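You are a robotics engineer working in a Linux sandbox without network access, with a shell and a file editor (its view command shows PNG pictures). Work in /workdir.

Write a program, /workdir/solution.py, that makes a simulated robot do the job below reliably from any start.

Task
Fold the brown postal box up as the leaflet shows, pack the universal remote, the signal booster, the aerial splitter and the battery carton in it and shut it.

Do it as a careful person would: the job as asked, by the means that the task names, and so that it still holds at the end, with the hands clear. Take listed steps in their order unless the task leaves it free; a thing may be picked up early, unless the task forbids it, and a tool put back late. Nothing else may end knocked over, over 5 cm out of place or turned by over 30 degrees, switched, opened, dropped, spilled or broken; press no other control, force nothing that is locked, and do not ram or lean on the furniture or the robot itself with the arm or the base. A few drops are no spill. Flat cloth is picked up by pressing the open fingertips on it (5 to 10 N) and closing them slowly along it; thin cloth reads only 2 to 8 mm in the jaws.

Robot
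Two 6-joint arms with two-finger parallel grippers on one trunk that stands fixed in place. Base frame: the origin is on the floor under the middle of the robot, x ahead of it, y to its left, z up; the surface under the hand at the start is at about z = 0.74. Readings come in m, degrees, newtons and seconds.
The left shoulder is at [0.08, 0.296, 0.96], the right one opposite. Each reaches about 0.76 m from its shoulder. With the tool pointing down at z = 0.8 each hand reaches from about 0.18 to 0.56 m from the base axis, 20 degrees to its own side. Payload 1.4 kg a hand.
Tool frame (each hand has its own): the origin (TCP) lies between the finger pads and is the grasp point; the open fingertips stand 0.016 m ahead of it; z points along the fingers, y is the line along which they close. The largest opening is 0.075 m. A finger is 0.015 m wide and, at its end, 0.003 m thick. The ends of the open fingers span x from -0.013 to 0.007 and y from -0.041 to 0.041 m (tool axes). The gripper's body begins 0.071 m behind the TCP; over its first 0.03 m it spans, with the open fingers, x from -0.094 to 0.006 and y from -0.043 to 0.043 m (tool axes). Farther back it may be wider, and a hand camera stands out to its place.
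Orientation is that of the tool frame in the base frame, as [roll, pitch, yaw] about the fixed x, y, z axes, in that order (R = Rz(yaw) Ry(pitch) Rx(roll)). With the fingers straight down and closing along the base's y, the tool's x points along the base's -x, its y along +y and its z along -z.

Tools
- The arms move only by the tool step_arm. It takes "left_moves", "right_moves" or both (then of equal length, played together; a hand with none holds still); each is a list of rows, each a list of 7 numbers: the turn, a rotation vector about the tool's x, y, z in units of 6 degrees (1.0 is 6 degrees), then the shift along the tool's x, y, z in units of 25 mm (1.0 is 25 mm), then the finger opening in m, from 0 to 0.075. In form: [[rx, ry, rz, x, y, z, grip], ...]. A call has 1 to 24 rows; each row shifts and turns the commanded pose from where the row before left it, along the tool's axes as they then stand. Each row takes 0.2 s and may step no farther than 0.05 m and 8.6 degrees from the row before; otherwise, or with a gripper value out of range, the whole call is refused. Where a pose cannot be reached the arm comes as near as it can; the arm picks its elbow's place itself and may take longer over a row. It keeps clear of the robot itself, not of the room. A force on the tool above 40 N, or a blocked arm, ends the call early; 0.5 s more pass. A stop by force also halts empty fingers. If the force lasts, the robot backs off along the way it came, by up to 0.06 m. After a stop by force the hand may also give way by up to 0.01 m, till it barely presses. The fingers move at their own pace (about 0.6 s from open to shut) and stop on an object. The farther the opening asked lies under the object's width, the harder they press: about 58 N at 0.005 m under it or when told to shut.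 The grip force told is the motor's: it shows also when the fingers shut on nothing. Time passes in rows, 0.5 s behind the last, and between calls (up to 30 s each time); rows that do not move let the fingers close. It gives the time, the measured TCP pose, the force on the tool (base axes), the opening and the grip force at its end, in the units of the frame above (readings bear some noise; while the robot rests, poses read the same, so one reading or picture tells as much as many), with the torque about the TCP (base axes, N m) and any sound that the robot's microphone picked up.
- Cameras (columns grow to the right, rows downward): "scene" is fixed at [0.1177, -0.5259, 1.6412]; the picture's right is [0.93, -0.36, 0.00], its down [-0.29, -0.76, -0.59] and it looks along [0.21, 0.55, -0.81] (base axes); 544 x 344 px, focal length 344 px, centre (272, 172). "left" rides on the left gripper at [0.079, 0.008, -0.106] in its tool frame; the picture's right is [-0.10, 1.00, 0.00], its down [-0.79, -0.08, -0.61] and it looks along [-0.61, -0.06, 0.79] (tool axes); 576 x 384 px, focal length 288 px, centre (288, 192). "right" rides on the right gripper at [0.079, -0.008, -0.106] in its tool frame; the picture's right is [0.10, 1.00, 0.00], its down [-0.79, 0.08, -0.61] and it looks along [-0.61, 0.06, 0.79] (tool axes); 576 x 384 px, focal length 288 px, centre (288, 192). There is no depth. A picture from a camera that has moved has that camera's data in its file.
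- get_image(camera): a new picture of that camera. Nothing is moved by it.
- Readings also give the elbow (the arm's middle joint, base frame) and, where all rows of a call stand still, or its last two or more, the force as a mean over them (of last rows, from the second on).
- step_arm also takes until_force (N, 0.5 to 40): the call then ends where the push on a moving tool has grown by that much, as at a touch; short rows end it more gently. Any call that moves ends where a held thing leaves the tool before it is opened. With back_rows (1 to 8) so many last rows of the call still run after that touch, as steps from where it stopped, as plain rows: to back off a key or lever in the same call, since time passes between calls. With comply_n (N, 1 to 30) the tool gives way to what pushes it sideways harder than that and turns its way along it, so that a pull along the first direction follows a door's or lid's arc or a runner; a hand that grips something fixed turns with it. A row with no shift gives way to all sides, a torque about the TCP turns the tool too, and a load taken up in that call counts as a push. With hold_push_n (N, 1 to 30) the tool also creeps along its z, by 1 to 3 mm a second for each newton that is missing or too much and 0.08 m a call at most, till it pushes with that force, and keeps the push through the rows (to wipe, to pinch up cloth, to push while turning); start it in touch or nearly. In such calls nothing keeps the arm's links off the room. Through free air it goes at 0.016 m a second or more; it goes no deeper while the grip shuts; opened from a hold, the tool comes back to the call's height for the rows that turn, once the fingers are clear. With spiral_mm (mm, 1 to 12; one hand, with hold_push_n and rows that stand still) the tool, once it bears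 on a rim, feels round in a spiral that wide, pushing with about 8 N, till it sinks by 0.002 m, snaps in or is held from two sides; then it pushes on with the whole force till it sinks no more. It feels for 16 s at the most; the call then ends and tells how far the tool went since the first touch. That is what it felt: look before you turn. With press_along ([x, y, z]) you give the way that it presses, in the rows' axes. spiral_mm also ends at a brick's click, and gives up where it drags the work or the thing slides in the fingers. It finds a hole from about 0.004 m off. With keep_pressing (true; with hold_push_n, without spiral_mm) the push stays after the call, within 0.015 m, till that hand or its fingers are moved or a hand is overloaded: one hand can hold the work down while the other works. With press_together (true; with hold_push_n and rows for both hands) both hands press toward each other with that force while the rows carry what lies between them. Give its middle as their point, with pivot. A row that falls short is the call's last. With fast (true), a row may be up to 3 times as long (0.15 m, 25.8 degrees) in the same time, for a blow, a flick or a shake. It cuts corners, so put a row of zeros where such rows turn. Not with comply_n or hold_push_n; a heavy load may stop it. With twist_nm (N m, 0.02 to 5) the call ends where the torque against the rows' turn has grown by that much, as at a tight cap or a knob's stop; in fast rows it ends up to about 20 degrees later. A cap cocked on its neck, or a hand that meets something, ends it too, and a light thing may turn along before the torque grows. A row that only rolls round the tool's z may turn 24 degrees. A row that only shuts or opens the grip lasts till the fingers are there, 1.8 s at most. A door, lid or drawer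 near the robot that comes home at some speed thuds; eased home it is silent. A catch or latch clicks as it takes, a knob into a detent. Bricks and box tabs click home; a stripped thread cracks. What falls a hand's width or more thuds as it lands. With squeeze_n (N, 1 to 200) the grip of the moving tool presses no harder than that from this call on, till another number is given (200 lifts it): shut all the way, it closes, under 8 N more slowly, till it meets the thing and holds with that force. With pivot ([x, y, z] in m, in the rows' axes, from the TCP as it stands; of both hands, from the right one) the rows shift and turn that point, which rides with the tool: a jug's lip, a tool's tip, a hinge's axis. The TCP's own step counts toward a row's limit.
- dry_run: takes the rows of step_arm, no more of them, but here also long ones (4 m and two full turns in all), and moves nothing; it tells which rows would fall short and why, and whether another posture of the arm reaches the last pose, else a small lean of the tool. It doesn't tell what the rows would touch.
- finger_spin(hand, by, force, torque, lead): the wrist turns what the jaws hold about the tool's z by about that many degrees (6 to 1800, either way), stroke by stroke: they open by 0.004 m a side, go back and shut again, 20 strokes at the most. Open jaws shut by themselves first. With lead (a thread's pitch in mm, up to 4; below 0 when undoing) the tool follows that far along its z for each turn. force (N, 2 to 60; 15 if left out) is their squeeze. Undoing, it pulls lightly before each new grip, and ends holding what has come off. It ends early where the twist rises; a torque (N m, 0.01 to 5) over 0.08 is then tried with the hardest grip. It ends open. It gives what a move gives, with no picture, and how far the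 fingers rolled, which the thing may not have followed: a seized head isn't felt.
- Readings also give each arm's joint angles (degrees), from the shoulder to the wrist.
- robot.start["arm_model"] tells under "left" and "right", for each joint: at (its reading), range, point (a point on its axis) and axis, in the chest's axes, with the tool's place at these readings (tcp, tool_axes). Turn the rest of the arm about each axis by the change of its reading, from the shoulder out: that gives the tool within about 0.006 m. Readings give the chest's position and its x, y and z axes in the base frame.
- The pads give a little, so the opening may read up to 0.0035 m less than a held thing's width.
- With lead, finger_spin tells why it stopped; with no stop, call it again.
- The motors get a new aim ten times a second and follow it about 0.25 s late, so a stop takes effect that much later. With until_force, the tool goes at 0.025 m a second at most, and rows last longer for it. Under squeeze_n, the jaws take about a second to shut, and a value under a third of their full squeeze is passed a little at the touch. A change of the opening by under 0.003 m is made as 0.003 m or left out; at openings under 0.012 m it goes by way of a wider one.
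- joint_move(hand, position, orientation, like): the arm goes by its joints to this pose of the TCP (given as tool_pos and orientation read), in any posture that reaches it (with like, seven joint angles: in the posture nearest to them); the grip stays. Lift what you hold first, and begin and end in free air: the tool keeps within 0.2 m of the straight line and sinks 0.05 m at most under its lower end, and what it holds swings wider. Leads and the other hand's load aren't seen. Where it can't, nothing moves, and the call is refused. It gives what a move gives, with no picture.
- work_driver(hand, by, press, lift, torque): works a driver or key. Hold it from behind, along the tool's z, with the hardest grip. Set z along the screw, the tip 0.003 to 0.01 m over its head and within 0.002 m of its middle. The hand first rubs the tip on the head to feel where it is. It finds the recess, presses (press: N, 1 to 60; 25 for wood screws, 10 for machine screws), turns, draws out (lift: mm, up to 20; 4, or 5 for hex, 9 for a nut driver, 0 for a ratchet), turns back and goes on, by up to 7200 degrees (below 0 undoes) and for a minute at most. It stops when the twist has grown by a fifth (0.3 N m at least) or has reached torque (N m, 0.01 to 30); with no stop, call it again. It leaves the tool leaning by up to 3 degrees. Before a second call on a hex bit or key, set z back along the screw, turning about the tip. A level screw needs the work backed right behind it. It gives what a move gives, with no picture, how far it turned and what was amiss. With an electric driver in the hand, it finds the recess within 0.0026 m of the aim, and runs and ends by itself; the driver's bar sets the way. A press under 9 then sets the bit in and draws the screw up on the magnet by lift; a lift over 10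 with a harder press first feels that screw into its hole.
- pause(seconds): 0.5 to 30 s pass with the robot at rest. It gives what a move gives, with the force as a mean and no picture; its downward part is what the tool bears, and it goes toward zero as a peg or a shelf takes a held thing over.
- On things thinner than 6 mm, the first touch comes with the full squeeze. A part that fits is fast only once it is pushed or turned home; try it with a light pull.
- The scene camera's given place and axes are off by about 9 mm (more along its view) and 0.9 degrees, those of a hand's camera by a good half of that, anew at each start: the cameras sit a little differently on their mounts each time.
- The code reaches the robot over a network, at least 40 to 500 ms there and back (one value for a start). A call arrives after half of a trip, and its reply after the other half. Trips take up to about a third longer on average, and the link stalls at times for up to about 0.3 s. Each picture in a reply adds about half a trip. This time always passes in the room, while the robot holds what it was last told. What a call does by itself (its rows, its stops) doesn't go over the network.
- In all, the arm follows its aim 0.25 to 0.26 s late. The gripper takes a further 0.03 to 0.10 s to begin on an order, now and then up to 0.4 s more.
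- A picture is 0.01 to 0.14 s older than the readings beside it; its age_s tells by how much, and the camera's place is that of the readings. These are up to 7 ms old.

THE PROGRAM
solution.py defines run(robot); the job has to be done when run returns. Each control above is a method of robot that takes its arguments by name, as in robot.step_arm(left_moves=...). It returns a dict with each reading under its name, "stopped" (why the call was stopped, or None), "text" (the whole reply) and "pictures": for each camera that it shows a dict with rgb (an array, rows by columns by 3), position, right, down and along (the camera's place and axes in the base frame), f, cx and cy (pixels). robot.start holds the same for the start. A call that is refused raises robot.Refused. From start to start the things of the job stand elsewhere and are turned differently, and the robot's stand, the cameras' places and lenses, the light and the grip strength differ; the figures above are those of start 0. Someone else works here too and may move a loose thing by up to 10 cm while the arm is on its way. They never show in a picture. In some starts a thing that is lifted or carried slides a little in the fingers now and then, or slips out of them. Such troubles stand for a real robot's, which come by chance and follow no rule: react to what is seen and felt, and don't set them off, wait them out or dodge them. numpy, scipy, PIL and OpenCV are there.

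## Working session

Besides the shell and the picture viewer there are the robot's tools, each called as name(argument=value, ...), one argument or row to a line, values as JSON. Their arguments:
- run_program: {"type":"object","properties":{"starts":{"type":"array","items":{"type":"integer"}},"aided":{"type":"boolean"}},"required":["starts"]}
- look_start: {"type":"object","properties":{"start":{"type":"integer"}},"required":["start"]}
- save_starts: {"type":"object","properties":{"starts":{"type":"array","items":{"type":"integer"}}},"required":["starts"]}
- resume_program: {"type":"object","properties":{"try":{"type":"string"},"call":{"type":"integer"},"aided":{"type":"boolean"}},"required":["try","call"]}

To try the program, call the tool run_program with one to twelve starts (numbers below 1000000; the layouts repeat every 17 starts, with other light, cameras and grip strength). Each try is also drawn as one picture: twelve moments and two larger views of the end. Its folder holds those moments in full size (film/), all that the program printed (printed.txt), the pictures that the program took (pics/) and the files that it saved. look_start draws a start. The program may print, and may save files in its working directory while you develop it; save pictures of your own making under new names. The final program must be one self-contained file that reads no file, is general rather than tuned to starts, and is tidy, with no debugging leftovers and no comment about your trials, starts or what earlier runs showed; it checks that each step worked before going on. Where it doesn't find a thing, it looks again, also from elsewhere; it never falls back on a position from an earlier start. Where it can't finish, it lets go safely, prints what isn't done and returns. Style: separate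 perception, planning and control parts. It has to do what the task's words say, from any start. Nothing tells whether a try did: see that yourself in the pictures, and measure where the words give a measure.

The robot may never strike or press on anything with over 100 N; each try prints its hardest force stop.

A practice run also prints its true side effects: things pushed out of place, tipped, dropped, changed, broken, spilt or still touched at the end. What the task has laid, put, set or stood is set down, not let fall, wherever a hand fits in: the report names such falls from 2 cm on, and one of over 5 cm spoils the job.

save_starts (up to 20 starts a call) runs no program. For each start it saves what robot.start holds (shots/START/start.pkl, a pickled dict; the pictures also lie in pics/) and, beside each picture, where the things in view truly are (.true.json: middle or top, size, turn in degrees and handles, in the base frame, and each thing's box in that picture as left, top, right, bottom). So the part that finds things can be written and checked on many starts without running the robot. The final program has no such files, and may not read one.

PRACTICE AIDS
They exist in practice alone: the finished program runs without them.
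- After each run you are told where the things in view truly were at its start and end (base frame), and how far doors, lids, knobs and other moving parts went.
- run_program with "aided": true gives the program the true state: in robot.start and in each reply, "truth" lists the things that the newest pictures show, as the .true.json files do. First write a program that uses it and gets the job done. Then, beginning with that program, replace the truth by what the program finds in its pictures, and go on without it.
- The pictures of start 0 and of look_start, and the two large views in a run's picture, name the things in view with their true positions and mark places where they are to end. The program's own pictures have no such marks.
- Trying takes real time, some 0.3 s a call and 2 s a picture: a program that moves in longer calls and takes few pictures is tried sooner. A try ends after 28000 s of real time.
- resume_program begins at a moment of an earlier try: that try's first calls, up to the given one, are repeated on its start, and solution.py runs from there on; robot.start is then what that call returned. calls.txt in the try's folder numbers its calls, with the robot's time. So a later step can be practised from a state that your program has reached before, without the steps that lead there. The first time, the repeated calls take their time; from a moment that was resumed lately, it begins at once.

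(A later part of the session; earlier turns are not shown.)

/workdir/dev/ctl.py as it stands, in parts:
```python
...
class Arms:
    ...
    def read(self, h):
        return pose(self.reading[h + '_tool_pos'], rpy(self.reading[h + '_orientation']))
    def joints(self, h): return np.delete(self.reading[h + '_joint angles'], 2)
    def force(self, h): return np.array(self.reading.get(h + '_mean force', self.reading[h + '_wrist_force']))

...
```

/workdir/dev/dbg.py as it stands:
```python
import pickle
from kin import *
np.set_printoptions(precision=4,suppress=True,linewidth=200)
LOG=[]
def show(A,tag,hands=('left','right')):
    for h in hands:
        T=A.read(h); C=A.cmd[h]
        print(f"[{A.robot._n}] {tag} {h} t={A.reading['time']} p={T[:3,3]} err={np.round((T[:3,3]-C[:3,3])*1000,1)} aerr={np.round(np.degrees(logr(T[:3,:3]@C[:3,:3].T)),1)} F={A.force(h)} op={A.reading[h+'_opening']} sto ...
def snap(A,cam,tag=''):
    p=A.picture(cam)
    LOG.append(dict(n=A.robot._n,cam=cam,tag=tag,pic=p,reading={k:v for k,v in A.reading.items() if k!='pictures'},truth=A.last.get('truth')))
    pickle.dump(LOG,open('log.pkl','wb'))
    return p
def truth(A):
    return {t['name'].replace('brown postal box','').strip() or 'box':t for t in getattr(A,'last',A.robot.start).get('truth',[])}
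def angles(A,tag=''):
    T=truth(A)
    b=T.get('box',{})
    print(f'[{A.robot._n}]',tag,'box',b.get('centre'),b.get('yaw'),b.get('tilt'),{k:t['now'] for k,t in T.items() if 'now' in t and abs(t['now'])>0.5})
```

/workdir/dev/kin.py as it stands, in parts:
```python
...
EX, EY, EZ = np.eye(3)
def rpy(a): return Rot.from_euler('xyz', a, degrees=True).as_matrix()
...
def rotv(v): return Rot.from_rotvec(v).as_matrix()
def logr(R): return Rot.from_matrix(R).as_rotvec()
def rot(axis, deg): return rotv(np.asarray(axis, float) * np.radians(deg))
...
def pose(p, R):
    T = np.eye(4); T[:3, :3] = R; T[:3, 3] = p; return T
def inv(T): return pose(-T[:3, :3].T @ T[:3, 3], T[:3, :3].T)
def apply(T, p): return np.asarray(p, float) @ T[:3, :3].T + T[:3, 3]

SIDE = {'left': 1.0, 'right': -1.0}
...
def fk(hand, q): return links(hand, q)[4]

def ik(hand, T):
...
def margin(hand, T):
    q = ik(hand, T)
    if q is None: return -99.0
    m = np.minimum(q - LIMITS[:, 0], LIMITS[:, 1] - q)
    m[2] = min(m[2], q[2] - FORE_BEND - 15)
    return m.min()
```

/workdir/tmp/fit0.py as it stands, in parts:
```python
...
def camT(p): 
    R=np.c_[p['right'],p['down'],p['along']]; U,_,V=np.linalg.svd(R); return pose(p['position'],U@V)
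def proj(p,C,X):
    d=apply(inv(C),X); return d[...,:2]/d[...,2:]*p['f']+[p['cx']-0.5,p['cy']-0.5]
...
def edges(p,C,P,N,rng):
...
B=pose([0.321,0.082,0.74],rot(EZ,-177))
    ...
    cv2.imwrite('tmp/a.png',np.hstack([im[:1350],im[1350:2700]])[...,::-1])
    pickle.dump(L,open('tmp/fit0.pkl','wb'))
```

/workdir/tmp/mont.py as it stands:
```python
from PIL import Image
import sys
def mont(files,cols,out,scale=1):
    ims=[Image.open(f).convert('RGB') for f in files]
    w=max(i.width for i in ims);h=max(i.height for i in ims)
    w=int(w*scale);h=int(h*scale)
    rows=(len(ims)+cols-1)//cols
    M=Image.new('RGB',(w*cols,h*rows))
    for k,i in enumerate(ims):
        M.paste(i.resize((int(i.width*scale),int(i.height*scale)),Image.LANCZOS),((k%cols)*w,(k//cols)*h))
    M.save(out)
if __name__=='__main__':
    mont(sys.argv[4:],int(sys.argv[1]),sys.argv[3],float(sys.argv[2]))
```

View /workdir/tmp/a.png

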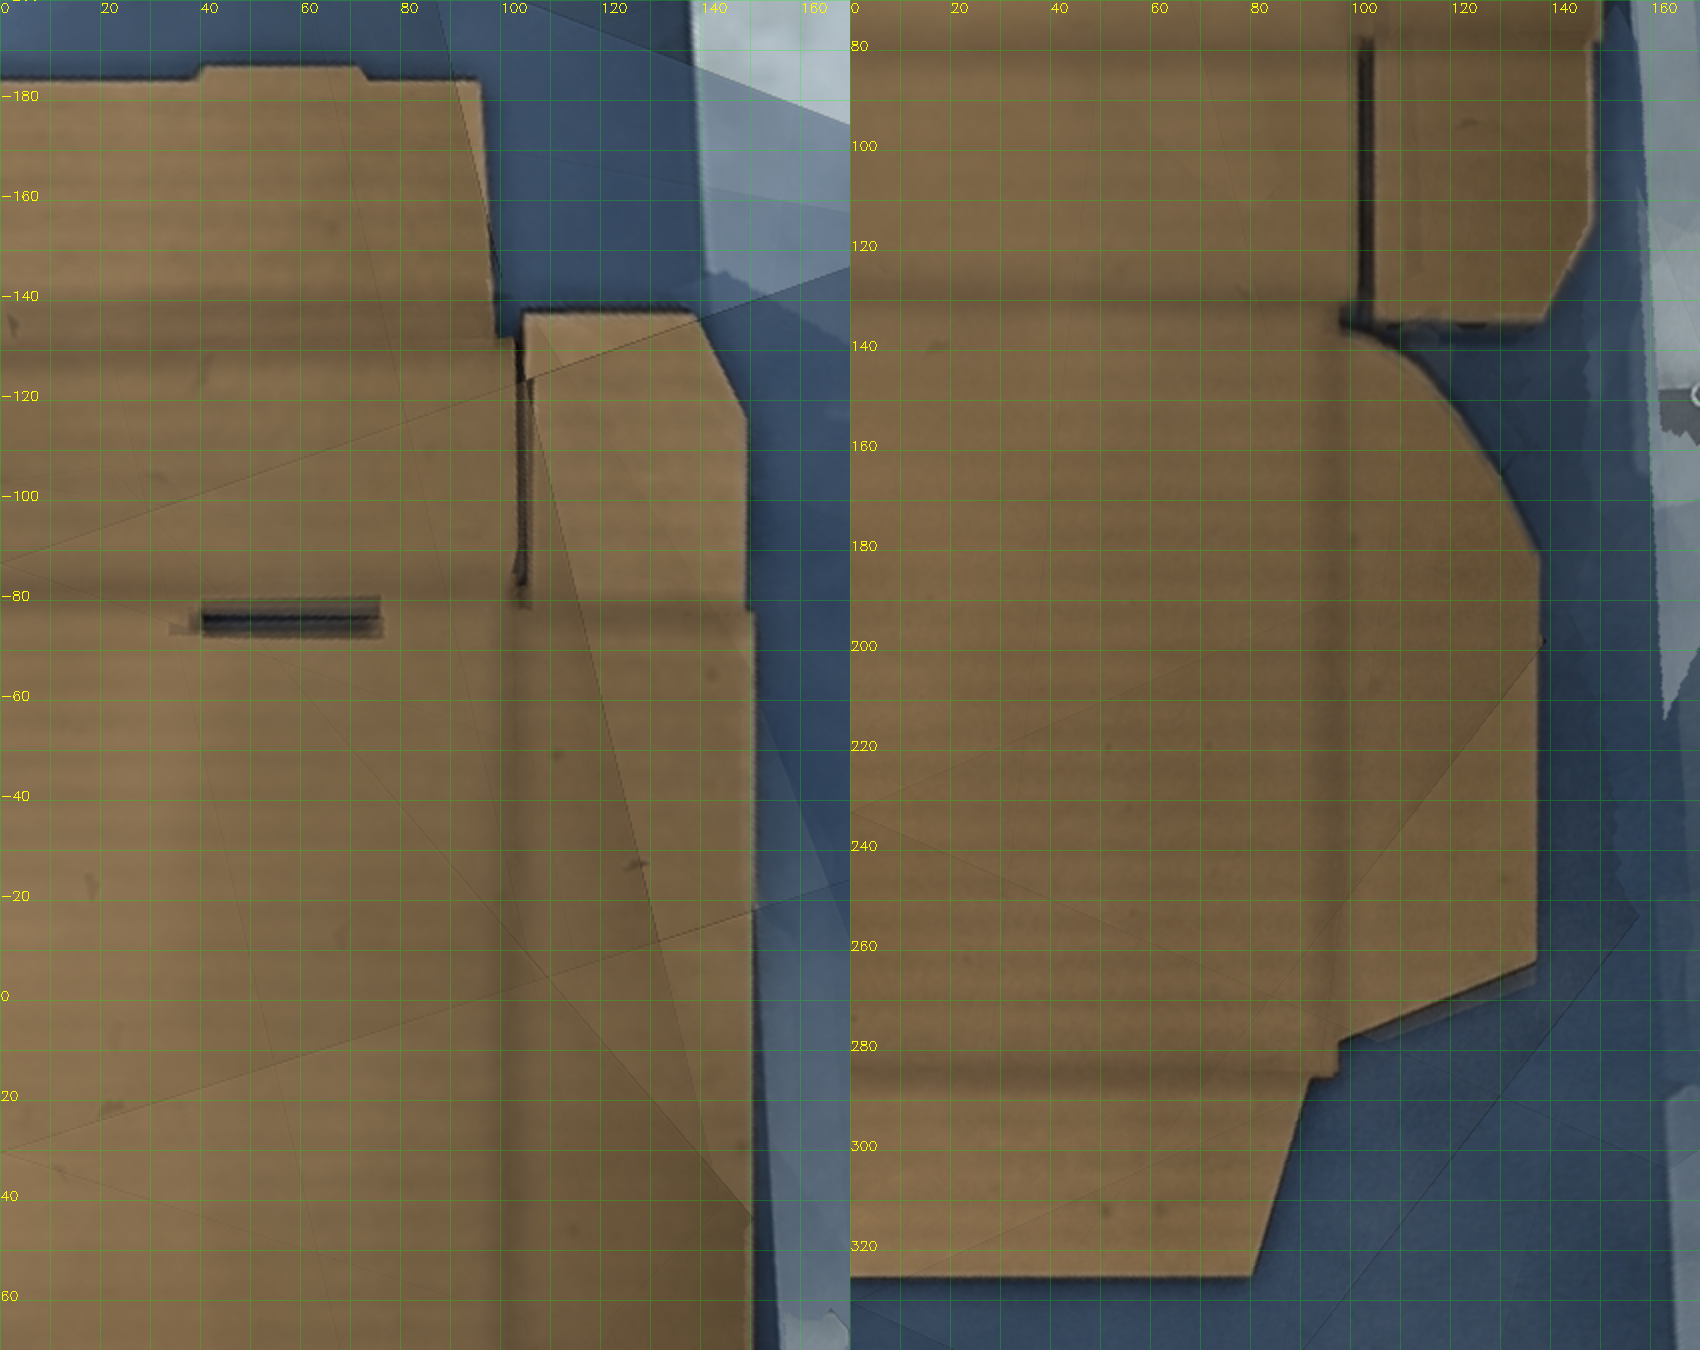

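```bash
cd /workdir; cat > tmp/fing2.py <<'E'
import sys; sys.path.insert(0,'/workdir/dev')
from kin import *
import pickle, cv2
L=pickle.load(open('runs/003_start0/log.pkl','rb'))
out=[]
for e in [L[1],L[11]]:
    p=e['pic']; h=e['cam']
    T=pose(e['reading'][h+'_tool_pos'],rpy(e['reading'][h+'_orientation']))
    C=inv(T)@pose(p['position'],np.c_[p['right'],p['down'],p['along']]); print(np.round(C,4))
    im=(255*(p['rgb']/255.)**0.5).astype(np.uint8)[130:384,:]
    im=cv2.resize(im,None,fx=3,fy=3,interpolation=cv2.INTER_CUBIC)
    for P in [(x,y,z) for x,z in [(0.006,0.016),(-0.006,0.016),(0.006,-0.02),(0.006,-0.06),(-0.04,-0.02)] for y in (-0.0376,0.0376)]:
        d=apply(inv(C),P); u=d[:2]/d[2]*p['f']+[p['cx'],p['cy']-130]
        cv2.circle(im,tuple(int(v*3) for v in u),3,(255,0,0),-1)
    out.append(im)
cv2.imwrite('tmp/a.png',np.vstack(out)[...,::-1])
E
python3 tmp/fing2.py
```

```text
[[-0.0915 -0.7828 -0.6155  0.0787]
 [ 0.9957 -0.0698 -0.0592  0.0079]
 [ 0.0034 -0.6183  0.786  -0.1059]
 [ 0.      0.      0.      1.    ]]
[[ 0.095  -0.7897 -0.6062  0.0791]
 [ 0.9955  0.0765  0.0563 -0.0077]
 [ 0.0019 -0.6088  0.7934 -0.1066]
 [ 0.      0.      0.      1.    ]]
```

View /workdir/tmp/a.png

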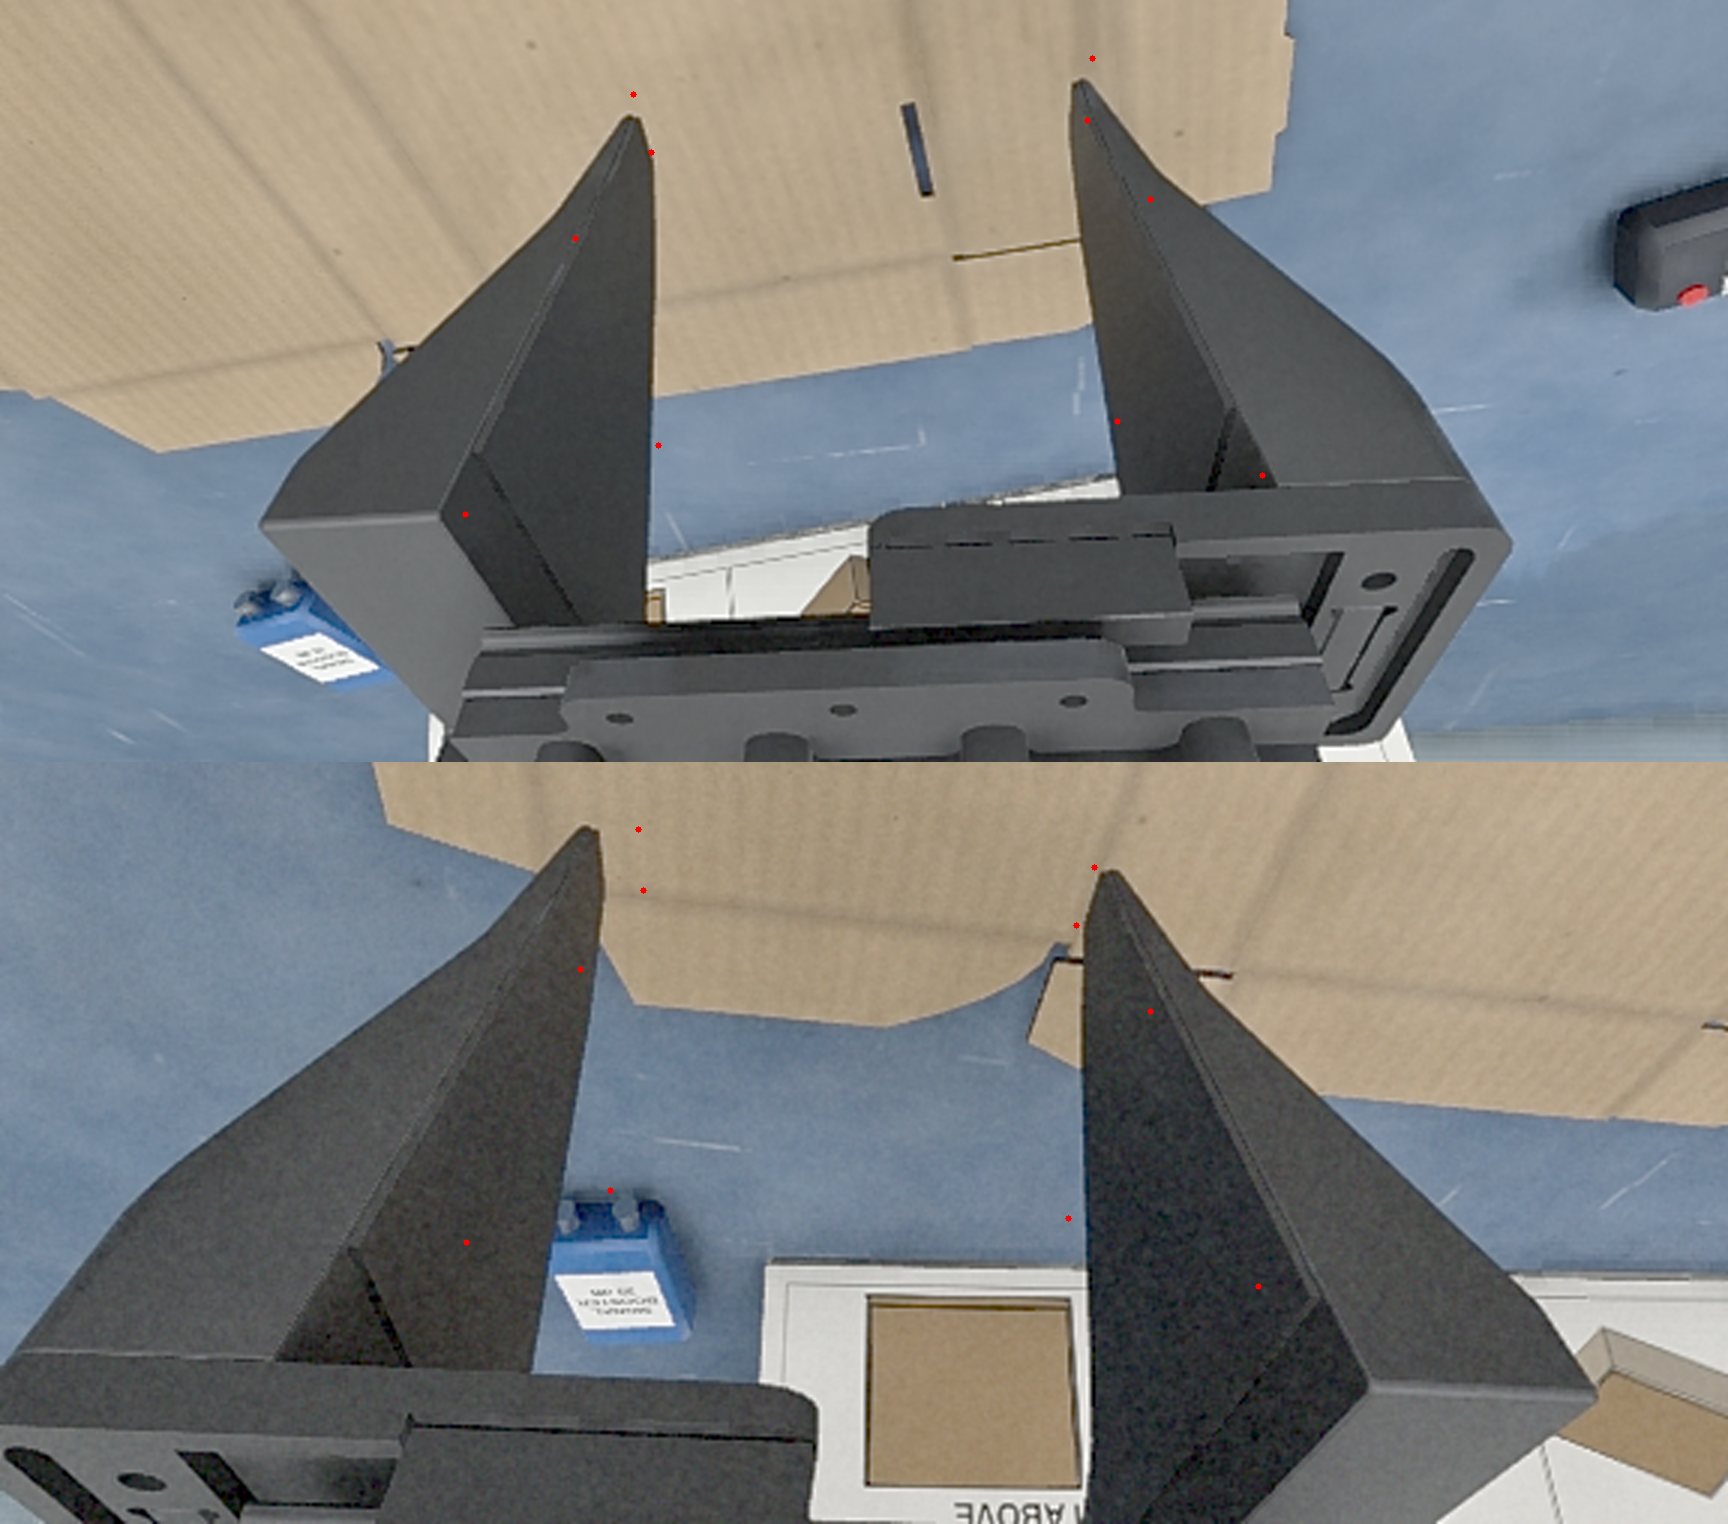

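```bash
cd /workdir; cat > tmp/fit1.py <<'E'
import sys; sys.path.insert(0,'/workdir/tmp')
from fit0 import *
L=pickle.load(open('tmp/fit0.pkl','rb'))
half=np.array([(0,-185),(39,-185),(41,-187.7),(71,-187.7),(73,-185),(96,-185),(99,-138),(99,-132),(103,-132),(104,-132),(104,-138),(138,-138),(149.3,-117),(149.3,-78),(151,-78),(151,78),(149.3,78),(149.3,114),(138,135),(104,135),(97,136),(112,143),(126,160),(137.5,182),(137.5,263),(97,279),(97,285),(92,285),(80,325),(0,325)])/1000
def full(h): return np.vstack([h,(h*[-1,1])[::-1][1:-1]])
def samp(poly,step=0.003):
    I=[];S=[]
    for i,(a,b) in enumerate(zip(poly,np.roll(poly,-1,0))):
        l=np.linalg.norm(b-a)
        if l<0.012: continue
        for s in np.arange(0.003,l-0.002,step): I.append(i);S.append(s/l)
    return np.array(I),np.array(S)
I,S=samp(full(half))
def pts(h):
    p=full(h); d=(np.roll(p,-1,0)-p)[I]; t=d/np.linalg.norm(d,axis=1)[:,None]
    return p[I]+d*S[:,None],np.c_[t[:,1],-t[:,0]]
h=half.copy(); Cs=[e['C'] for e in L]
for it in range(3):
    P,N=pts(h); obs=[edges(e['pic'],C,P,N,4) for e,C in zip(L,Cs)]
    def f(x):
        hh=half+x[:half.size].reshape(-1,2); P,_=pts(hh); r=[x[:half.size]/0.002,[(hh[15,0]-0.151)/1e-4,(hh[-1,1]-0.325)/1e-4,(hh[0,1]+0.1853)/1e-4,hh[0,0]/1e-4,hh[-1,0]/1e-4]]
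        for k,(e,(X,n,q,ok)) in enumerate(zip(L,obs)):
            y=x[half.size+1+6*k:][:6]; C=e['C']@pose(y[:3],rotv(y[3:]))
            r+=[((proj(e['pic'],C,np.c_[P[ok],X[:,2]*x[half.size]])-q)*n).sum(1)/0.3,y[:3]/0.01]
        return np.concatenate(r)
    x0=np.zeros(half.size+1+6*len(L)); x0[half.size]=1
    r=least_squares(f,x0,loss='soft_l1',x_scale='jac'); x=r.x
    h=half+x[:half.size].reshape(-1,2); Cs=[e['C']@pose(y[:3],rotv(y[3:])) for e,y in zip(L,x[half.size+1:].reshape(-1,6))]
    print(np.median(np.abs(r.fun))*0.3, x[half.size])
print(np.round(h*1000,1).tolist())
for e,C,o in zip(L,Cs,obs):
    e['C']=C; e['obs']=o; D=inv(inv(B)@camT(e['pic']))@C
    print(e['cam'],np.round(D[:3,3]*1000,1),np.round(np.degrees(logr(D[:3,:3])),2),len(o[0]),e['reading'][e['cam']+'_joint angles'])
pickle.dump((L,h),open('tmp/fit1.pkl','wb'))
E
time python3 tmp/fit1.py
```

```text
0.08288392123501455 0.2590536120257406
0.07997591174701423 0.27559778125953954
0.07966793667673477 0.27814275465320826
[[0.0, -185.3], [39.1, -185.4], [41.0, -188.3], [71.0, -188.3], [73.0, -185.4], [96.1, -185.3], [98.9, -138.0], [99.0, -132.0], [103.0, -132.0], [104.0, -132.0], [104.0, -139.1], [138.6, -139.1], [148.8, -118.7], [148.7, -78.1], [150.7, -77.3], [150.9, 78.2], [149.0, 77.7], [149.0, 114.6], [138.9, 134.8], [104.0, 134.7], [97.1, 136.1], [112.6, 142.6], [125.5, 157.7], [138.4, 181.7], [138.4, 261.5], [96.5, 278.2], [97.0, 285.0], [92.3, 285.1], [80.8, 325.0], [-0.0, 325.0]]
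left [ 5.2 -1.5 -3.9] [-0.09 -1.22  2.58] 333 [35.8, 3.9, 0.0, 114.3, 62.2, 89.9, 15.5]
left [ 5.  -1.1 -5.5] [-0.07 -1.33  2.48] 155 [28.0, 17.3, 0.0, 114.8, 48.8, 90.0, 26.9]
left [ 4.6 -2.7 -3.3] [-0.41 -1.36  2.59] 151 [39.6, 34.3, 0.0, 89.5, 55.1, 89.8, 38.9]
left [ 6.3  0.9 -3.8] [ 0.46 -1.15  2.54] 211 [32.5, 36.9, 0.0, 92.4, 51.1, 89.9, -25.8]
left [ 7.1 -0.1 -2.2] [ 0.51 -1.09  2.78] 191 [44.5, 54.0, 0.0, 61.9, 63.2, 89.8, -16.1]
left [ 5.7 -1.7 -4.7] [-0.09 -1.5   2.69] 143 [27.9, 17.2, 0.0, 123.6, 40.4, 90.0, 26.6]
left [ 5.5 -2.2 -1.6] [-0.15 -1.03  2.69] 199 [52.9, 31.2, 0.0, 101.9, 45.8, 89.8, 23.9]
left [ 7.7  1.8 -3.9] [ 0.69 -1.28  2.44] 218 [25.7, 14.2, 0.0, 100.3, 65.1, 90.2, -62.7]
left [ 8.7  1.4 -4.8] [ 0.77 -1.49  2.4 ] 212 [21.9, 3.9, 0.0, 131.5, 46.4, 90.3, -77.2]
right [-4.9 -0.8 13.6] [ 0.23  2.19 -3.5 ] 296 [33.1, 7.5, 0.0, 110.2, 62.5, 89.8, 12.2]
right [-4.8 -2.  13.3] [ 0.03  2.11 -3.52] 164 [22.7, 14.6, 0.0, 118.4, 47.8, 89.9, 21.6]
right [-5.7 -2.9 14. ] [-0.37  2.29 -3.51] 159 [28.2, 28.4, 0.0, 99.0, 51.4, 89.8, 27.3]
right [-5.5  0.7 14.3] [ 0.36  2.68 -2.95] 258 [22.1, 30.0, 0.0, 103.9, 46.5, 90.0, -36.3]
right [-7.2 -0.4 14.5] [ 0.44  2.6  -3.19] 192 [34.8, 39.1, 0.0, 88.9, 51.6, 89.9, -25.9]
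right [-5.1 -0.5 13.6] [ 0.44  2.47 -3.46] 260 [25.5, 15.0, 0.0, 126.7, 39.5, 89.9, -5.8]
right [-5.6 -0.7 14.7] [ 0.08  2.2  -3.63] 249 [44.1, 20.3, 0.0, 119.1, 40.0, 89.8, 12.5]
right [-7.   0.2 15.1] [ 0.27  2.74 -2.74] 312 [25.6, 14.5, 0.0, 100.1, 65.1, 89.9, -62.9]
right [-7.9 -0.6 14.4] [-0.    3.11 -2.73] 275 [22.1, 4.0, 0.0, 131.9, 45.8, 90.0, -76.9]
real	0m23.865s
user	0m36.167s
sys	0m0.255s
```

```bash
cd /workdir; cat > tmp/tips.py <<'E'
import sys; sys.path.insert(0,'/workdir/dev')
from kin import *
import pickle, cv2
from scipy.ndimage import map_coordinates
def find_tips(im,guess):
    g=cv2.GaussianBlur(im.astype(np.float32).max(2),(0,0),0.6)
    out=[]
    for u,v in guess:
        u=int(u);v=int(v)
        win=g[v-28:v+45,u-28:u+28]
        dark=np.percentile(win[-12:],15); bright=np.median(win[:12])
        big=cv2.resize(win,None,fx=4,fy=4,interpolation=cv2.INTER_CUBIC)
        n,lab,st,_=cv2.connectedComponentsWithStats((big<(dark+bright)/2+0.1*(bright-dark)).astype(np.uint8))
        k=1+np.argmax([ (lab[-1]==i).sum() for i in range(1,n)])
        ys,xs=np.nonzero(lab==k); top=ys.min(); m=ys<top+6
        out.append([u-28+(xs[m].mean()+0.5)/4-0.5,v-28+top/4-0.5,bright/max(dark,1)])
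    return np.array(out)
if __name__=='__main__':
  np.set_printoptions(precision=1,suppress=True,linewidth=200)
  for h in ['left','right']:
    R=[]
    for s in range(17):
        d=pickle.load(open(f'shots/{s}/start.pkl','rb')); p=d['pictures'][h]
        T=pose(d[h+'_tool_pos'],rpy(d[h+'_orientation']))
        C=inv(T)@pose(p['position'],np.c_[p['right'],p['down'],p['along']])
        X=apply(inv(C),[(0.006,-0.0385,0.016),(0.006,0.0385,0.016)]); gs=X[:,:2]/X[:,2:]*p['f']+[p['cx']-.5,p['cy']-.5]
        t=find_tips(p['rgb'],gs)
        rays=np.c_[(t[:,:2]-[p['cx']-.5,p['cy']-.5])/p['f'],[1,1]]@C[:3,:3].T
        # tips share x,z and are 0.077 apart in y
        A=np.c_[rays[0],-rays[1]]; lam=np.linalg.lstsq(A,[0,-0.077,0],rcond=None)[0]
        P=C[:3,3]+rays*lam[:,None]
        print(h,s,C[:3,3]*1000,C[:3,2]*100,(t[:,:2]-gs).ravel(),t[:,2],P.mean(0)*1000,(P[1]-P[0])*1000); R.append(P.mean(0)*1000)
    print(np.median(R,0),np.std(R,0))
E
python3 tmp/tips.py
```

```text
left 0 [  80.1    9.3 -106.8] [-60.9  -5.9  79.1] [24.3 -3.2 -1.6  3.1] [6.3 4.1] [-9.9  5.1 41.3] [-2.1 76.9 -1.3]
left 1 [  80.6    8.4 -106.9] [-61.1  -6.   78.9] [ 8.9 10.7  3.1 13.8] [4.  4.5] [-2.4  2.3 17.3] [-0.9 77.  -0.6]
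left 2 [  80.7    9.2 -106.9] [-61.   -6.1  79. ] [ -0.5 -21.7  17.8  -6. ] [7.6 5.3] [18.4  5.3  6.7] [-6.8 76.2 -3.7]
left 3 [  79.3    6.9 -106.6] [-60.9  -6.   79.1] [-16.9  -8.5 -11.7  -9.1] [6.3 3.2] [12.5 -6.2 14.3] [-0.1 77.  -0. ]
left 4 [  80.5    7.  -106.7] [-60.9  -6.   79.1] [-9.4 -0.1 -3.4 -1.1] [6.2 4.8] [ 9.4 -2.8 11.4] [ 0.2 77.   0.1]
left 5 [  80.6    8.3 -106.9] [-61.   -6.2  79. ] [-1.6 -0.2  5.3 -1.5] [5.1 4.8] [ 9.4  1.2 11. ] [ 0.3 77.   0.2]
left 6 [  79.3    7.1 -106.7] [-61.   -5.9  79. ] [-15.7   2.5 -13.5   4. ] [6.7 5.6] [ 6.6 -7.1 13.1] [-0.6 77.  -0.4]
left 7 [  80.4    7.6 -106.8] [-61.   -6.1  79. ] [11.6  3.5 10.6  2.8] [5.4 4.6] [ 3.6  5.3 16.1] [ 0.4 77.   0.2]
left 8 [  80.4    8.4 -107. ] [-61.   -6.1  79. ] [2.2 5.5 3.8 5.7] [6.9 3. ] [ 4.4  1.3 13.1] [-0.1 77.  -0. ]
left 9 [  78.6    7.5 -106.8] [-60.9  -6.1  79.1] [-17.4  -9.7  -1.2 -10.9] [8.8 7.2] [17.  -3.2  7. ] [-0.2 77.  -0.1]
left 10 [  78.7    7.2 -106.5] [-60.9  -5.9  79.1] [ 2.   0.3  0.2 -1.4] [6.4 3.6] [ 5.4  0.5 17.5] [ 0.8 77.   0.5]
left 11 [  79.9    6.8 -106.8] [-60.9  -6.   79.1] [  1.5   1.5   0.8 -29.1] [8.4 5. ] [14.3  1.  14.3] [12.4 74.4  6.6]
left 12 [  78.8    6.8 -106.8] [-60.8  -6.   79.1] [-23.4 -10.3  18.2 -29.1] [7.6 4.8] [28.   0.6 -6.5] [ 4.9 76.6  2.4]
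left 13 [  79.4    9.1 -106.7] [-60.9  -6.   79.1] [ 0.9 -5.3  9.8 -6.6] [6.2 4.5] [11.9  3.1 11.2] [ 0.1 77.   0.1]
left 14 [  78.2    7.4 -106.8] [-60.9  -5.8  79.1] [-14.    4.2  -0.6   4.5] [8.5 4.4] [10.5 -2.9  4.9] [-0.5 77.  -0.3]
left 15 [  80.5    8.  -107. ] [-61.  -6.  79.] [10.3  6.4  7.8  5.3] [4.9 4.2] [ 1.9  4.2 16.4] [ 0.6 77.   0.4]
left 16 [  79.1    7.9 -105.3] [-60.9  -6.2  79. ] [11.1  1.3  1.1  2.4] [4.7 5.6] [-0.2  2.6 23.9] [-0.1 77.  -0.1]
[ 9.4  1.2 13.1] [8.6 3.7 9.4]
right 0 [  79.    -8.3 -105.9] [-60.9   6.   79.1] [-15.8  -0.7   3.1   0.1] [4.3 6.6] [13.6 -3.5  3. ] [ 0.3 77.   0.2]
right 1 [  78.9   -7.8 -106.1] [-61.1   5.8  79. ] [ 2.9  0.6  7.4 -0.5] [3.1 6.1] [ 8.3  2.3 12.5] [ 0.6 77.   0.4]
right 2 [  79.3   -7.7 -106.2] [-61.    5.9  79. ] [ 2.   9.1 -6.5  8.1] [6.  7.1] [-1.9 -0.5 20.3] [-0. 77. -0.]
right 3 [  79.5   -7.5 -106.2] [-60.9   6.   79.1] [-28.7 -25.7  -5.8  -7.6] [4.1 6.7] [20.9 -8.5  3.5] [-5.7 76.4 -3.1]
right 4 [  79.    -7.5 -106. ] [-61.    6.1  79. ] [-5.3 -5.1  1.6 -4.1] [4.  7.5] [10.7 -1.3 12.2] [-0.1 77.  -0.1]
right 5 [  78.9   -8.3 -105.7] [-61.1   5.9  79. ] [-12.1   9.1  -6.8   9. ] [3.5 6.1] [ 4.4 -4.3  9.7] [ 0.1 77.   0.1]
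right 6 [  79.7   -7.2 -105.9] [-60.9   6.   79.1] [-6.5  1.4 -0.4  1.8] [4.  8.4] [ 7.9 -1.8 11.1] [ 0. 77.  0.]
right 7 [  79.    -7.9 -105.9] [-61.    5.8  79.1] [ 1.9 10.9  1.8 11.1] [6.3 7.6] [ 1.9  1.3 12.7] [-0.2 77.  -0.1]
right 8 [  78.8   -7.8 -106.1] [-61.    5.8  79. ] [ 8.3  3.9 14.7  5.4] [4.9 7. ] [7.9 5.3 9.5] [-0.4 77.  -0.3]
right 9 [  80.    -7.3 -106.1] [-61.    5.8  79.1] [1.6 2.3 7.7 1.4] [5.5 7.2] [ 8.4  2.  10.8] [ 0.6 77.   0.3]
right 10 [  80.3   -7.4 -106. ] [-61.    6.1  79. ] [ 5.1 -1.5 10.2 -1.5] [3.8 7.3] [ 9.4  3.4 12.4] [ 0.2 77.   0.1]
right 11 [  79.2   -7.5 -106.1] [-60.8   5.9  79.2] [-26.9 -10.9   1.5  -0.8] [5.1 7.6] [18.8 -6.3 -1.6] [-2.7 76.9 -1.5]
right 12 [  79.8   -7.6 -106.1] [-60.8   6.   79.1] [-7.9 -2.4 -2.9 -1.3] [4.4 6.3] [ 8.7 -2.8 12.8] [-0.3 77.  -0.2]
right 13 [  79.5   -8.5 -106.2] [-61.1   5.9  79. ] [5.3 8.  2.8 8. ] [4.4 5.9] [ 1.9  2.4 15.4] [-0.2 77.  -0.1]
right 14 [  80.1   -7.5 -106. ] [-60.9   6.   79.1] [ 1.3 -7.4  3.2 -8.2] [3.2 9.8] [10.   0.7 16.9] [ 0.5 77.   0.3]
right 15 [  79.    -7.9 -106.3] [-60.9   6.   79.1] [ -7.2 -29.1   8.7  -4.2] [4.2 8. ] [20.2 -0.8  5.9] [-8.7 75.7 -4.5]
right 16 [  79.1   -7.8 -106.5] [-61.    5.7  79. ] [ 0.5 -1.4  4.3 -0.7] [2.9 6.2] [ 8.3  0.9 13.3] [-0.1 77.  -0.1]
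[ 8.4 -0.5 12.2] [6.1 3.5 5.2]
```

```bash
cd /workdir
cat > tmp/fit2.py <<'E'
import sys; sys.path.insert(0,'/workdir/tmp')
from fit0 import *
from tips import find_tips
L,h=pickle.load(open('tmp/fit1.pkl','rb'))
def mountof(e):
    hd=e['cam']; return inv(pose(e['reading'][hd+'_tool_pos'],rpy(e['reading'][hd+'_orientation'])))@camT(e['pic'])
M0={hd:[mountof(e) for e in L if e['cam']==hd] for hd in SIDE}
for hd in SIDE:
    print(np.array([m[:3,3]*1000 for m in M0[hd]]).round(1).tolist())
tips={}
for hd in SIDE:
    im=np.max([e['pic']['rgb'] for e in L if e['cam']==hd],0); p=[e['pic'] for e in L if e['cam']==hd][0]
    gs=proj(p,M0[hd][0],np.array([(0.007,-0.0385,0.0135),(0.007,0.0385,0.0135)]))
    tips[hd]=(p,find_tips(im,gs)[:,:2]); print(tips[hd][1])
def model(x,e):
    hd=e['cam']; y=x[3:].reshape(2,12)[int(hd=='right')]
    q=ik(hd,pose(e['reading'][hd+'_tool_pos'],rpy(e['reading'][hd+'_orientation'])))
    T=fk(hd,q+y[:6]); M=M0[hd][0]@pose(y[6:9]/1000,rotv(np.radians(y[9:])))
    return T,M
def f(x):
    BB=B@pose([x[0]/1000,x[1]/1000,0],rot(EZ,x[2])); r=[x[:3]/[.4,.4,.3],x[3:]/np.tile([2,2,2,3,3,3,5,5,8,.5,.5,.5],2)]
    for e in L:
        T,M=model(x,e); X,n,q,ok=e['obs']; X=X*[1,1,0.28]
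        r.append(((proj(e['pic'],inv(BB)@T@M,X)-q)*n).sum(1)/np.sqrt(len(X))*3)
    for e in (L[0],L[-1]):
        T,M=model(x,e); p,t=tips[e['cam']]
        r.append((proj(p,M,np.array([(0.007,-0.0385,0.0135),(0.007,0.0385,0.0135)]))-t).ravel()/0.5)
    return np.concatenate(r)
r=least_squares(f,np.zeros(27)); x=r.x
print(x[:3],'\n',x[3:].reshape(2,12).round(2),r.fun[-8:])
BB=B@pose([x[0]/1000,x[1]/1000,0],rot(EZ,x[2]))
for e in L:
    T,M=model(x,e); Tt=BB@e['C']@inv(M); hd=e['cam']
    X,n,q,ok=e['obs']
    print(hd,'true-read',((T[:3,3]-e['reading'][hd+'_tool_pos'])*1000).round(1),'resid',((Tt[:3,3]-T[:3,3])*1000).round(1),np.degrees(logr(Tt[:3,:3]@T[:3,:3].T)).round(2),np.sqrt(np.mean((((proj(e['pic'],inv(BB)@T@M,X*[1,1,.28])-q)*n).sum(1))**2)).round(2))
E
python3 tmp/fit2.py
```

```text
[[80.3, 8.3, -106.9], [78.7, 7.9, -105.9], [80.6, 8.5, -107.5], [80.7, 9.5, -106.8], [81.4, 7.0, -107.6], [79.9, 7.7, -105.5], [80.6, 8.6, -107.7], [80.8, 8.6, -107.0], [80.3, 9.2, -106.5]]
[[79.9, -7.0, -105.9], [77.9, -7.4, -105.0], [79.1, -7.7, -106.6], [79.8, -9.7, -106.0], [79.8, -7.5, -106.1], [79.4, -8.0, -105.0], [79.7, -6.6, -106.5], [80.1, -9.0, -106.2], [79.7, -9.4, -105.6]]
[[209.8283 167.75  ]
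 [360.2819 155.75  ]]
[[194.6912 150.5   ]
 [369.95   165.25  ]]
[ 0.0561  0.3383 -0.0217] 
 [[ 0.09  1.49 -1.35  0.25  0.31 -3.2   0.24 -0.05 -7.64  0.07  0.16 -0.23]
 [ 0.13  0.92 -1.23  1.06  0.39 -3.98  0.96 -1.15 13.25 -0.15  0.32 -0.05]] [ 1.0466  0.5238 -1.3796  0.8412 -0.1926  0.0428  0.4983 -0.3774]
left true-read [ 5.3 -0.3 -0.9] resid [-3.5  0.8 -2.8] [ 0.01 -0.56  0.19] 1.41
left true-read [ 4.4  0.7 -2.4] resid [-1.3 -0.6 -0.1] [-0.3  -0.88  0.52] 2.66
left true-read [ 3.2  0.3 -4.4] resid [-2.6  0.7  0.2] [ 0.13 -0.37  0.33] 1.21
left true-read [ 5.3 -0.4 -4.3] resid [-1.7 -0.1  1.3] [ 0.07 -0.63 -0.32] 1.23
left true-read [ 3.9 -0.3 -5.8] resid [-1.4  0.2  1.1] [ 0.46 -0.42  0.28] 0.89
left true-read [ 4.3  0.8 -2.3] resid [-2.5 -0.  -1.6] [-0.19 -0.84  0.45] 1.61
left true-read [ 3.9 -0.8 -4. ] resid [-1.3  1.6 -1.3] [ 0.29 -0.48  0.01] 2.0
left true-read [ 7.1 -1.8 -2. ] resid [-4.3 -0.5 -0.8] [ 0.19 -0.6  -0.49] 1.91
left true-read [ 7.2 -1.8 -0.8] resid [-1.8 -1.5 -2. ] [-0.14 -1.26 -0.21] 1.78
right true-read [ 2.6 -2.6  1.3] resid [-2.   0.4 -1.8] [-0.01 -0.4  -0.25] 0.7
right true-read [ 1.8 -3.   0.6] resid [-0.   0.5 -1.8] [ 0.19 -0.85 -0.33] 2.13
right true-read [ 1.3 -2.9 -0.5] resid [-1.6 -1.  -0.8] [ 0.04 -0.44 -0.12] 0.67
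right true-read [ 3.9 -1.4 -0.3] resid [-0.7  0.4  0. ] [ 0.16 -0.33  0.44] 1.32
right true-read [ 3.5 -1.2 -0.8] resid [-0.2 -0.6 -0.5] [ 0.05 -0.19 -0.14] 0.66
right true-read [ 3.5 -2.3  0.7] resid [-1.7  0.1 -1.9] [ 0.11 -0.44 -0.18] 1.01
right true-read [ 3.2 -1.8  0.1] resid [-1.3 -0.5 -1.2] [-0.13 -0.28 -0.52] 1.41
right true-read [4.4 0.2 0.8] resid [-1.7  0.3 -1.9] [ 0.02 -0.02  0.47] 1.71
right true-read [5.  0.7 1.3] resid [ 0.4  1.  -2.5] [ 0.47 -0.6   0.19] 1.75
```

```bash
cd /workdir
cat > dev/exp.py <<'E'
from ctl import *
from dbg import *
DQ={'left':np.array([.09,1.49,-1.35,.25,.31,-3.2]),'right':np.array([.13,.92,-1.23,1.06,.39,-3.98])}
TIP=np.array([0.006,0,0.016])
def aim(h,T):
    q=ik(h,T)
    if q is None or margin(h,T)<0: print('UNREACHABLE',h,T[:3,3],q)
    return fk(h,q-DQ[h])
def real(h,T): return fk(h,ik(h,T)+DQ[h])
class X:
    def __init__(s,robot,B=None):
        s.A=Arms(robot); s.B=B if B is not None else pose([0.321,0.082,0.74],rot(EZ,-177))
    def T(s,p,R,tip=TIP):
        return s.B@pose(np.array(p,float)/1000-R@tip,R)
    def tip(s,h,tip=TIP): return apply(inv(s.B)@real(h,s.A.read(h)),tip)*1000
    def go(s,h,ps,R,tip=TIP,**kw):
        if np.ndim(ps)==1: ps=[ps]
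        Rs=R if isinstance(R,list) else [R]*len(ps)
        return s.A.go(h,[aim(h,s.T(p,r,tip)) for p,r in zip(ps,Rs)],**kw)
    def swing(s,goals,grips=None):
        return s.A.swing({h:aim(h,s.T(*g)) for h,g in goals.items()},grips)
    def say(s,h,tag='',tip=TIP):
        print(f'[{s.A.robot._n}]',tag,h,s.tip(h,tip).round(1),'F',(s.B[:3,:3].T@s.A.force(h)).round(1),s.A.reading['stopped'] or '',s.A.reading.get('sound',''))
    def look(s,cam,tag=''):
        snap(s.A,cam,tag); angles(s.A,tag)
def down(yaw=0,lean=0,side=0):
    """box frame: tool x along yaw; lean>0: tip points toward +x(tool), side>0: tip points toward +y(tool)"""
    return rot(EZ,yaw)@np.diag([1.,-1,-1])@rot(EY,lean)@rot(EX,-side)
E
cat > solution.py <<'E'
import sys; sys.path.insert(0,'/workdir/dev')
from exp import *
def run(robot):
    x=X(robot); A=x.A
    RL=down(0,3); RR=down(0)
    x.swing({'left':([-165,-30,60],RL),'right':([20,65,60],RR)},{'left':0,'right':0})
    x.go('right',[20,65,15],RR); x.go('right',[20,65,-10],RR,step=0.004,rest=2); x.say('right','hold')
    x.go('left',[-165,-30,10],RL,rest=2); x.say('left')
    for z in (4,0,-4): x.go('left',[-165,-30,z],RL,rest=2); x.say('left',z)
    for u in (-155,-150,-146): x.go('left',[u,-30,-3],RL,rest=2,step=0.003); x.say('left',u)
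    x.look('left','contact')
    for a in (10,20,35,50,70,90):
        r=44 if a<50 else 38
        p=[-101.5-r*np.cos(np.radians(a)),-30,r*np.sin(np.radians(a))]
        x.go('left',p,RL,step=0.003,rest=1); x.say('left',a); x.look('left')
    x.go('left',[-150,-30,40],RL,rest=2); x.look('left','released')
    for a in (110,130,150):
        p=[-101.5-38*np.cos(np.radians(a)),-30,38*np.sin(np.radians(a))]
        x.go('left',[[-105,-30,38],p],RL,step=0.008,rest=1); x.say('left',a); x.look('left')
        x.go('left',[[-105,-30,38],[-150,-30,40]],RL,rest=2); x.look('left','released')
    robot.pause(seconds=20); x.look('left','later'); x.look('scene')
E
```

```text
(no output)
```

run_program(
  starts=[0],
  aided=true,
)

```text
start 0: the program ran to its end; ended at 66 s after 40 calls; force stops 0; side effects: wj box is still touched; picture: runs/004_start0/film.png
truly, at the start (base frame, m): brown postal box middle [0.321, 0.082, 0.741], turned -177.0 degrees; universal remote middle [0.435, 0.46, 0.749], turned -163.0 degrees; brown postal box inside top [0.321, 0.081, 0.743], turned -177.0 degrees; signal booster middle [0.614, -0.173, 0.751], turned -76.0 degrees; aerial splitter middle [0.363, -0.322, 0.748], turned 140.0 degrees; battery carton middle [0.243, 0.437, 0.748], turned -157.0 degrees; brown postal box inner wall middle [0.312, 0.244, 0.741], turned to -0.0 degrees (shut 90.0, open 0.0); brown postal box wall top middle [0.314, 0.216, 0.741], turned to -0.0 degrees (shut 90.0, open 0.0); brown postal box lid flap middle [0.337, -0.221, 0.741], turned to 0.0 degrees (shut 90.0, open 0.0); brown postal box front wall middle [0.315, 0.188, 0.741], turned to -0.0 degrees (shut 90.0, open 0.0); brown postal box left front ear middle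 [0.441, 0.196, 0.741], turned to -0.0 degrees (shut 90.0, open 0.0); brown postal box right front ear middle [0.189, 0.183, 0.741], turned to -0.0 degrees (shut 90.0, open 0.0); brown postal box left side middle [0.447, 0.089, 0.741], turned to 0.0 degrees (shut 90.0, open 0.0); brown postal box right side middle [0.195, 0.075, 0.741], turned to 0.0 degrees (shut 90.0, open 0.0); brown postal box right lid wing middle [0.217, -0.134, 0.741], turned to 0.0 degrees (shut 90.0, open 0.0); brown postal box lid middle [0.332, -0.125, 0.741], turned to 0.0 degrees (shut 90.0, open 0.0)
truly, at the end (base frame, m): brown postal box middle [0.32, 0.083, 0.741], turned -177.0 degrees; universal remote middle [0.435, 0.46, 0.749], turned -163.0 degrees; brown postal box inside top [0.32, 0.081, 0.743], turned -177.0 degrees; signal booster middle [0.614, -0.173, 0.751], turned -76.0 degrees; aerial splitter middle [0.363, -0.322, 0.748], turned 140.0 degrees; battery carton middle [0.243, 0.437, 0.748], turned -157.0 degrees; brown postal box back wall middle [0.326, -0.023, 0.741], turned to 0.0 degrees (shut 90.0, open 0.0); brown postal box left side middle [0.446, 0.089, 0.742], turned to 0.3 degrees (shut 90.0, open 0.0); brown postal box left front ear middle [0.44, 0.197, 0.742], turned to -0.0 degrees (shut 90.0, open 0.0); brown postal box right side middle [0.194, 0.076, 0.741], turned to 0.0 degrees (shut 90.0, open 0.0); brown postal box lid middle [0.331, -0.124, 0.741], turned to -0.0 degrees (shut 90.0, open 0.0); brown postal box left back ear middle [0.451, -0.016, 0.742], turned to 0.0 degrees (shut 90.0, open 0.0); brown postal box front wall middle [0.314, 0.189, 0.742], turned to -0.0 degrees (shut 90.0, open 0.0); brown postal box right lid wing middle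 [0.215, -0.134, 0.741], turned to 0.0 degrees (shut 90.0, open 0.0); leaflet middle [0.673, 0.108, 0.873], turned -81.0 degrees; brown postal box left lid wing middle [0.447, -0.121, 0.741], turned to -0.0 degrees (shut 90.0, open 0.0)
truly, parts that move: brown postal box inner wall turns from 90 (shut) to 0 (open) degrees: -0 at the start, -0 to -0 on the way, 0 at the end; brown postal box wall top turns from 90 (shut) to 0 (open) degrees: -0 at the start, -0 to -0 on the way, 0 at the end; brown postal box lid flap turns from 90 (shut) to 0 (open) degrees: 0 at the start, 0 to 0 on the way, 0 at the end; brown postal box front wall turns from 90 (shut) to 0 (open) degrees: -0 at the start, -0 to -0 on the way, -0 at the end; brown postal box left front ear turns from 90 (shut) to 0 (open) degrees: -0 at the start, -0 to -0 on the way, -0 at the end; brown postal box right front ear turns from 90 (shut) to 0 (open) degrees: -0 at the start, -0 to -0 on the way, -0 at the end; brown postal box left side turns from 90 (shut) to 0 (open) degrees: 0 at the start, 0 to 0.3 on the way, 0.3 at the end; brown postal box right side turns from 90 (shut) to 0 (open) degrees: 0 at the start, 0 to 0 on the way, 0 at the end
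[4] hold right [21.8 66.   0.4] F [-1.3  1.2 17.1]  
[5]  left [-164.5  -32.3   12.9] F [ 1.3 -0.5  1.4]  
[6] 4 left [-165.   -32.     7.1] F [ 1.3 -0.8  1.4]  
[7] 0 left [-164.3  -32.1    1.6] F [ 4.5 -1.8  1.3]  
[8] -4 left [-164.8  -31.9   -1.4] F [ 0.1 -0.3  2. ]  
[9] -155 left [-157.3  -32.4   -4.6] F [-7.5  2.1 -0.1]  
[10] -150 left [-152.4  -32.5   -4.4] F [-7.5  1.8 -0.8]  
[11] -146 left [-148.9  -32.3   -4.5] F [-6.7  1.3 -0.1]  
[12] contact box [0.321, 0.082, 0.741] -177.0 0 {}
[13] 10 left [-145.3  -31.5    4.6] F [-6.2  2.2 -1.2]  
[14]  box [0.321, 0.082, 0.741] -177.0 0 {}
[15] 20 left [-144.6  -31.7   11.6] F [-5.8  2.3 -2.6]  
[16]  box [0.321, 0.082, 0.741] -177.0 0 {}
[17] 35 left [-138.9  -31.4   21.8] F [-6.7  3.3 -1.6]  
[18]  box [0.321, 0.082, 0.741] -177.0 0 {}
[19] 50 left [-123.8  -32.5   27.3] F [-6.4  2.5 -1.2]  
[20]  box [0.321, 0.082, 0.741] -177.0 0 {}
[21] 70 left [-112.6  -33.2   33.4] F [-1.5  0.9 -1.6]  
[22]  box [0.321, 0.082, 0.741] -177.0 0 {}
[23] 90 left [-99.5 -33.6  35.9] F [-5.1  2.2 -1.8]  
[24]  box [0.321, 0.082, 0.741] -177.0 0 {}
[26] released box [0.321, 0.082, 0.741] -177.0 0 {}
[27] 110 left [-86.8 -33.5  33.7] F [-4.3  1.5 -2. ]  
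[28]  box [0.32, 0.082, 0.741] -177.0 0 {}
[30] released box [0.32, 0.082, 0.741] -177.0 0 {}
[31] 130 left [-74.8 -33.5  27.3] F [-4.4  2.  -1.3]  
[32]  box [0.32, 0.082, 0.741] -177.0 0 {}
[34] released box [0.32, 0.082, 0.741] -177.0 0 {}
[35] 150 left [-67.3 -33.   18.1] F [-4.4  2.5 -1.3]  
[36]  box [0.32, 0.083, 0.741] -177.0 0 {}
[38] released box [0.32, 0.083, 0.741] -177.0 0 {}
[40] later box [0.32, 0.083, 0.741] -177.0 0 {}
[41]  box [0.32, 0.083, 0.741] -177.0 0 {}
```

```bash
cd /workdir; ls runs/004_start0/pics/*.png | head -8| tr '\n' ' '; F=$(ls runs/004_start0/pics/*_left.png | sed -n '2,3p'); python3 tmp/mont.py 3 1 tmp/a.png $F $(ls runs/004_start0/pics/*_scene.png | tail -1)
```

```text
runs/004_start0/pics/000_left.png runs/004_start0/pics/000_right.png runs/004_start0/pics/000_scene.png runs/004_start0/pics/013_left.png runs/004_start0/pics/016_left.png runs/004_start0/pics/018_left.png runs/004_start0/pics/020_left.png runs/004_start0/pics/023_left.png 
```

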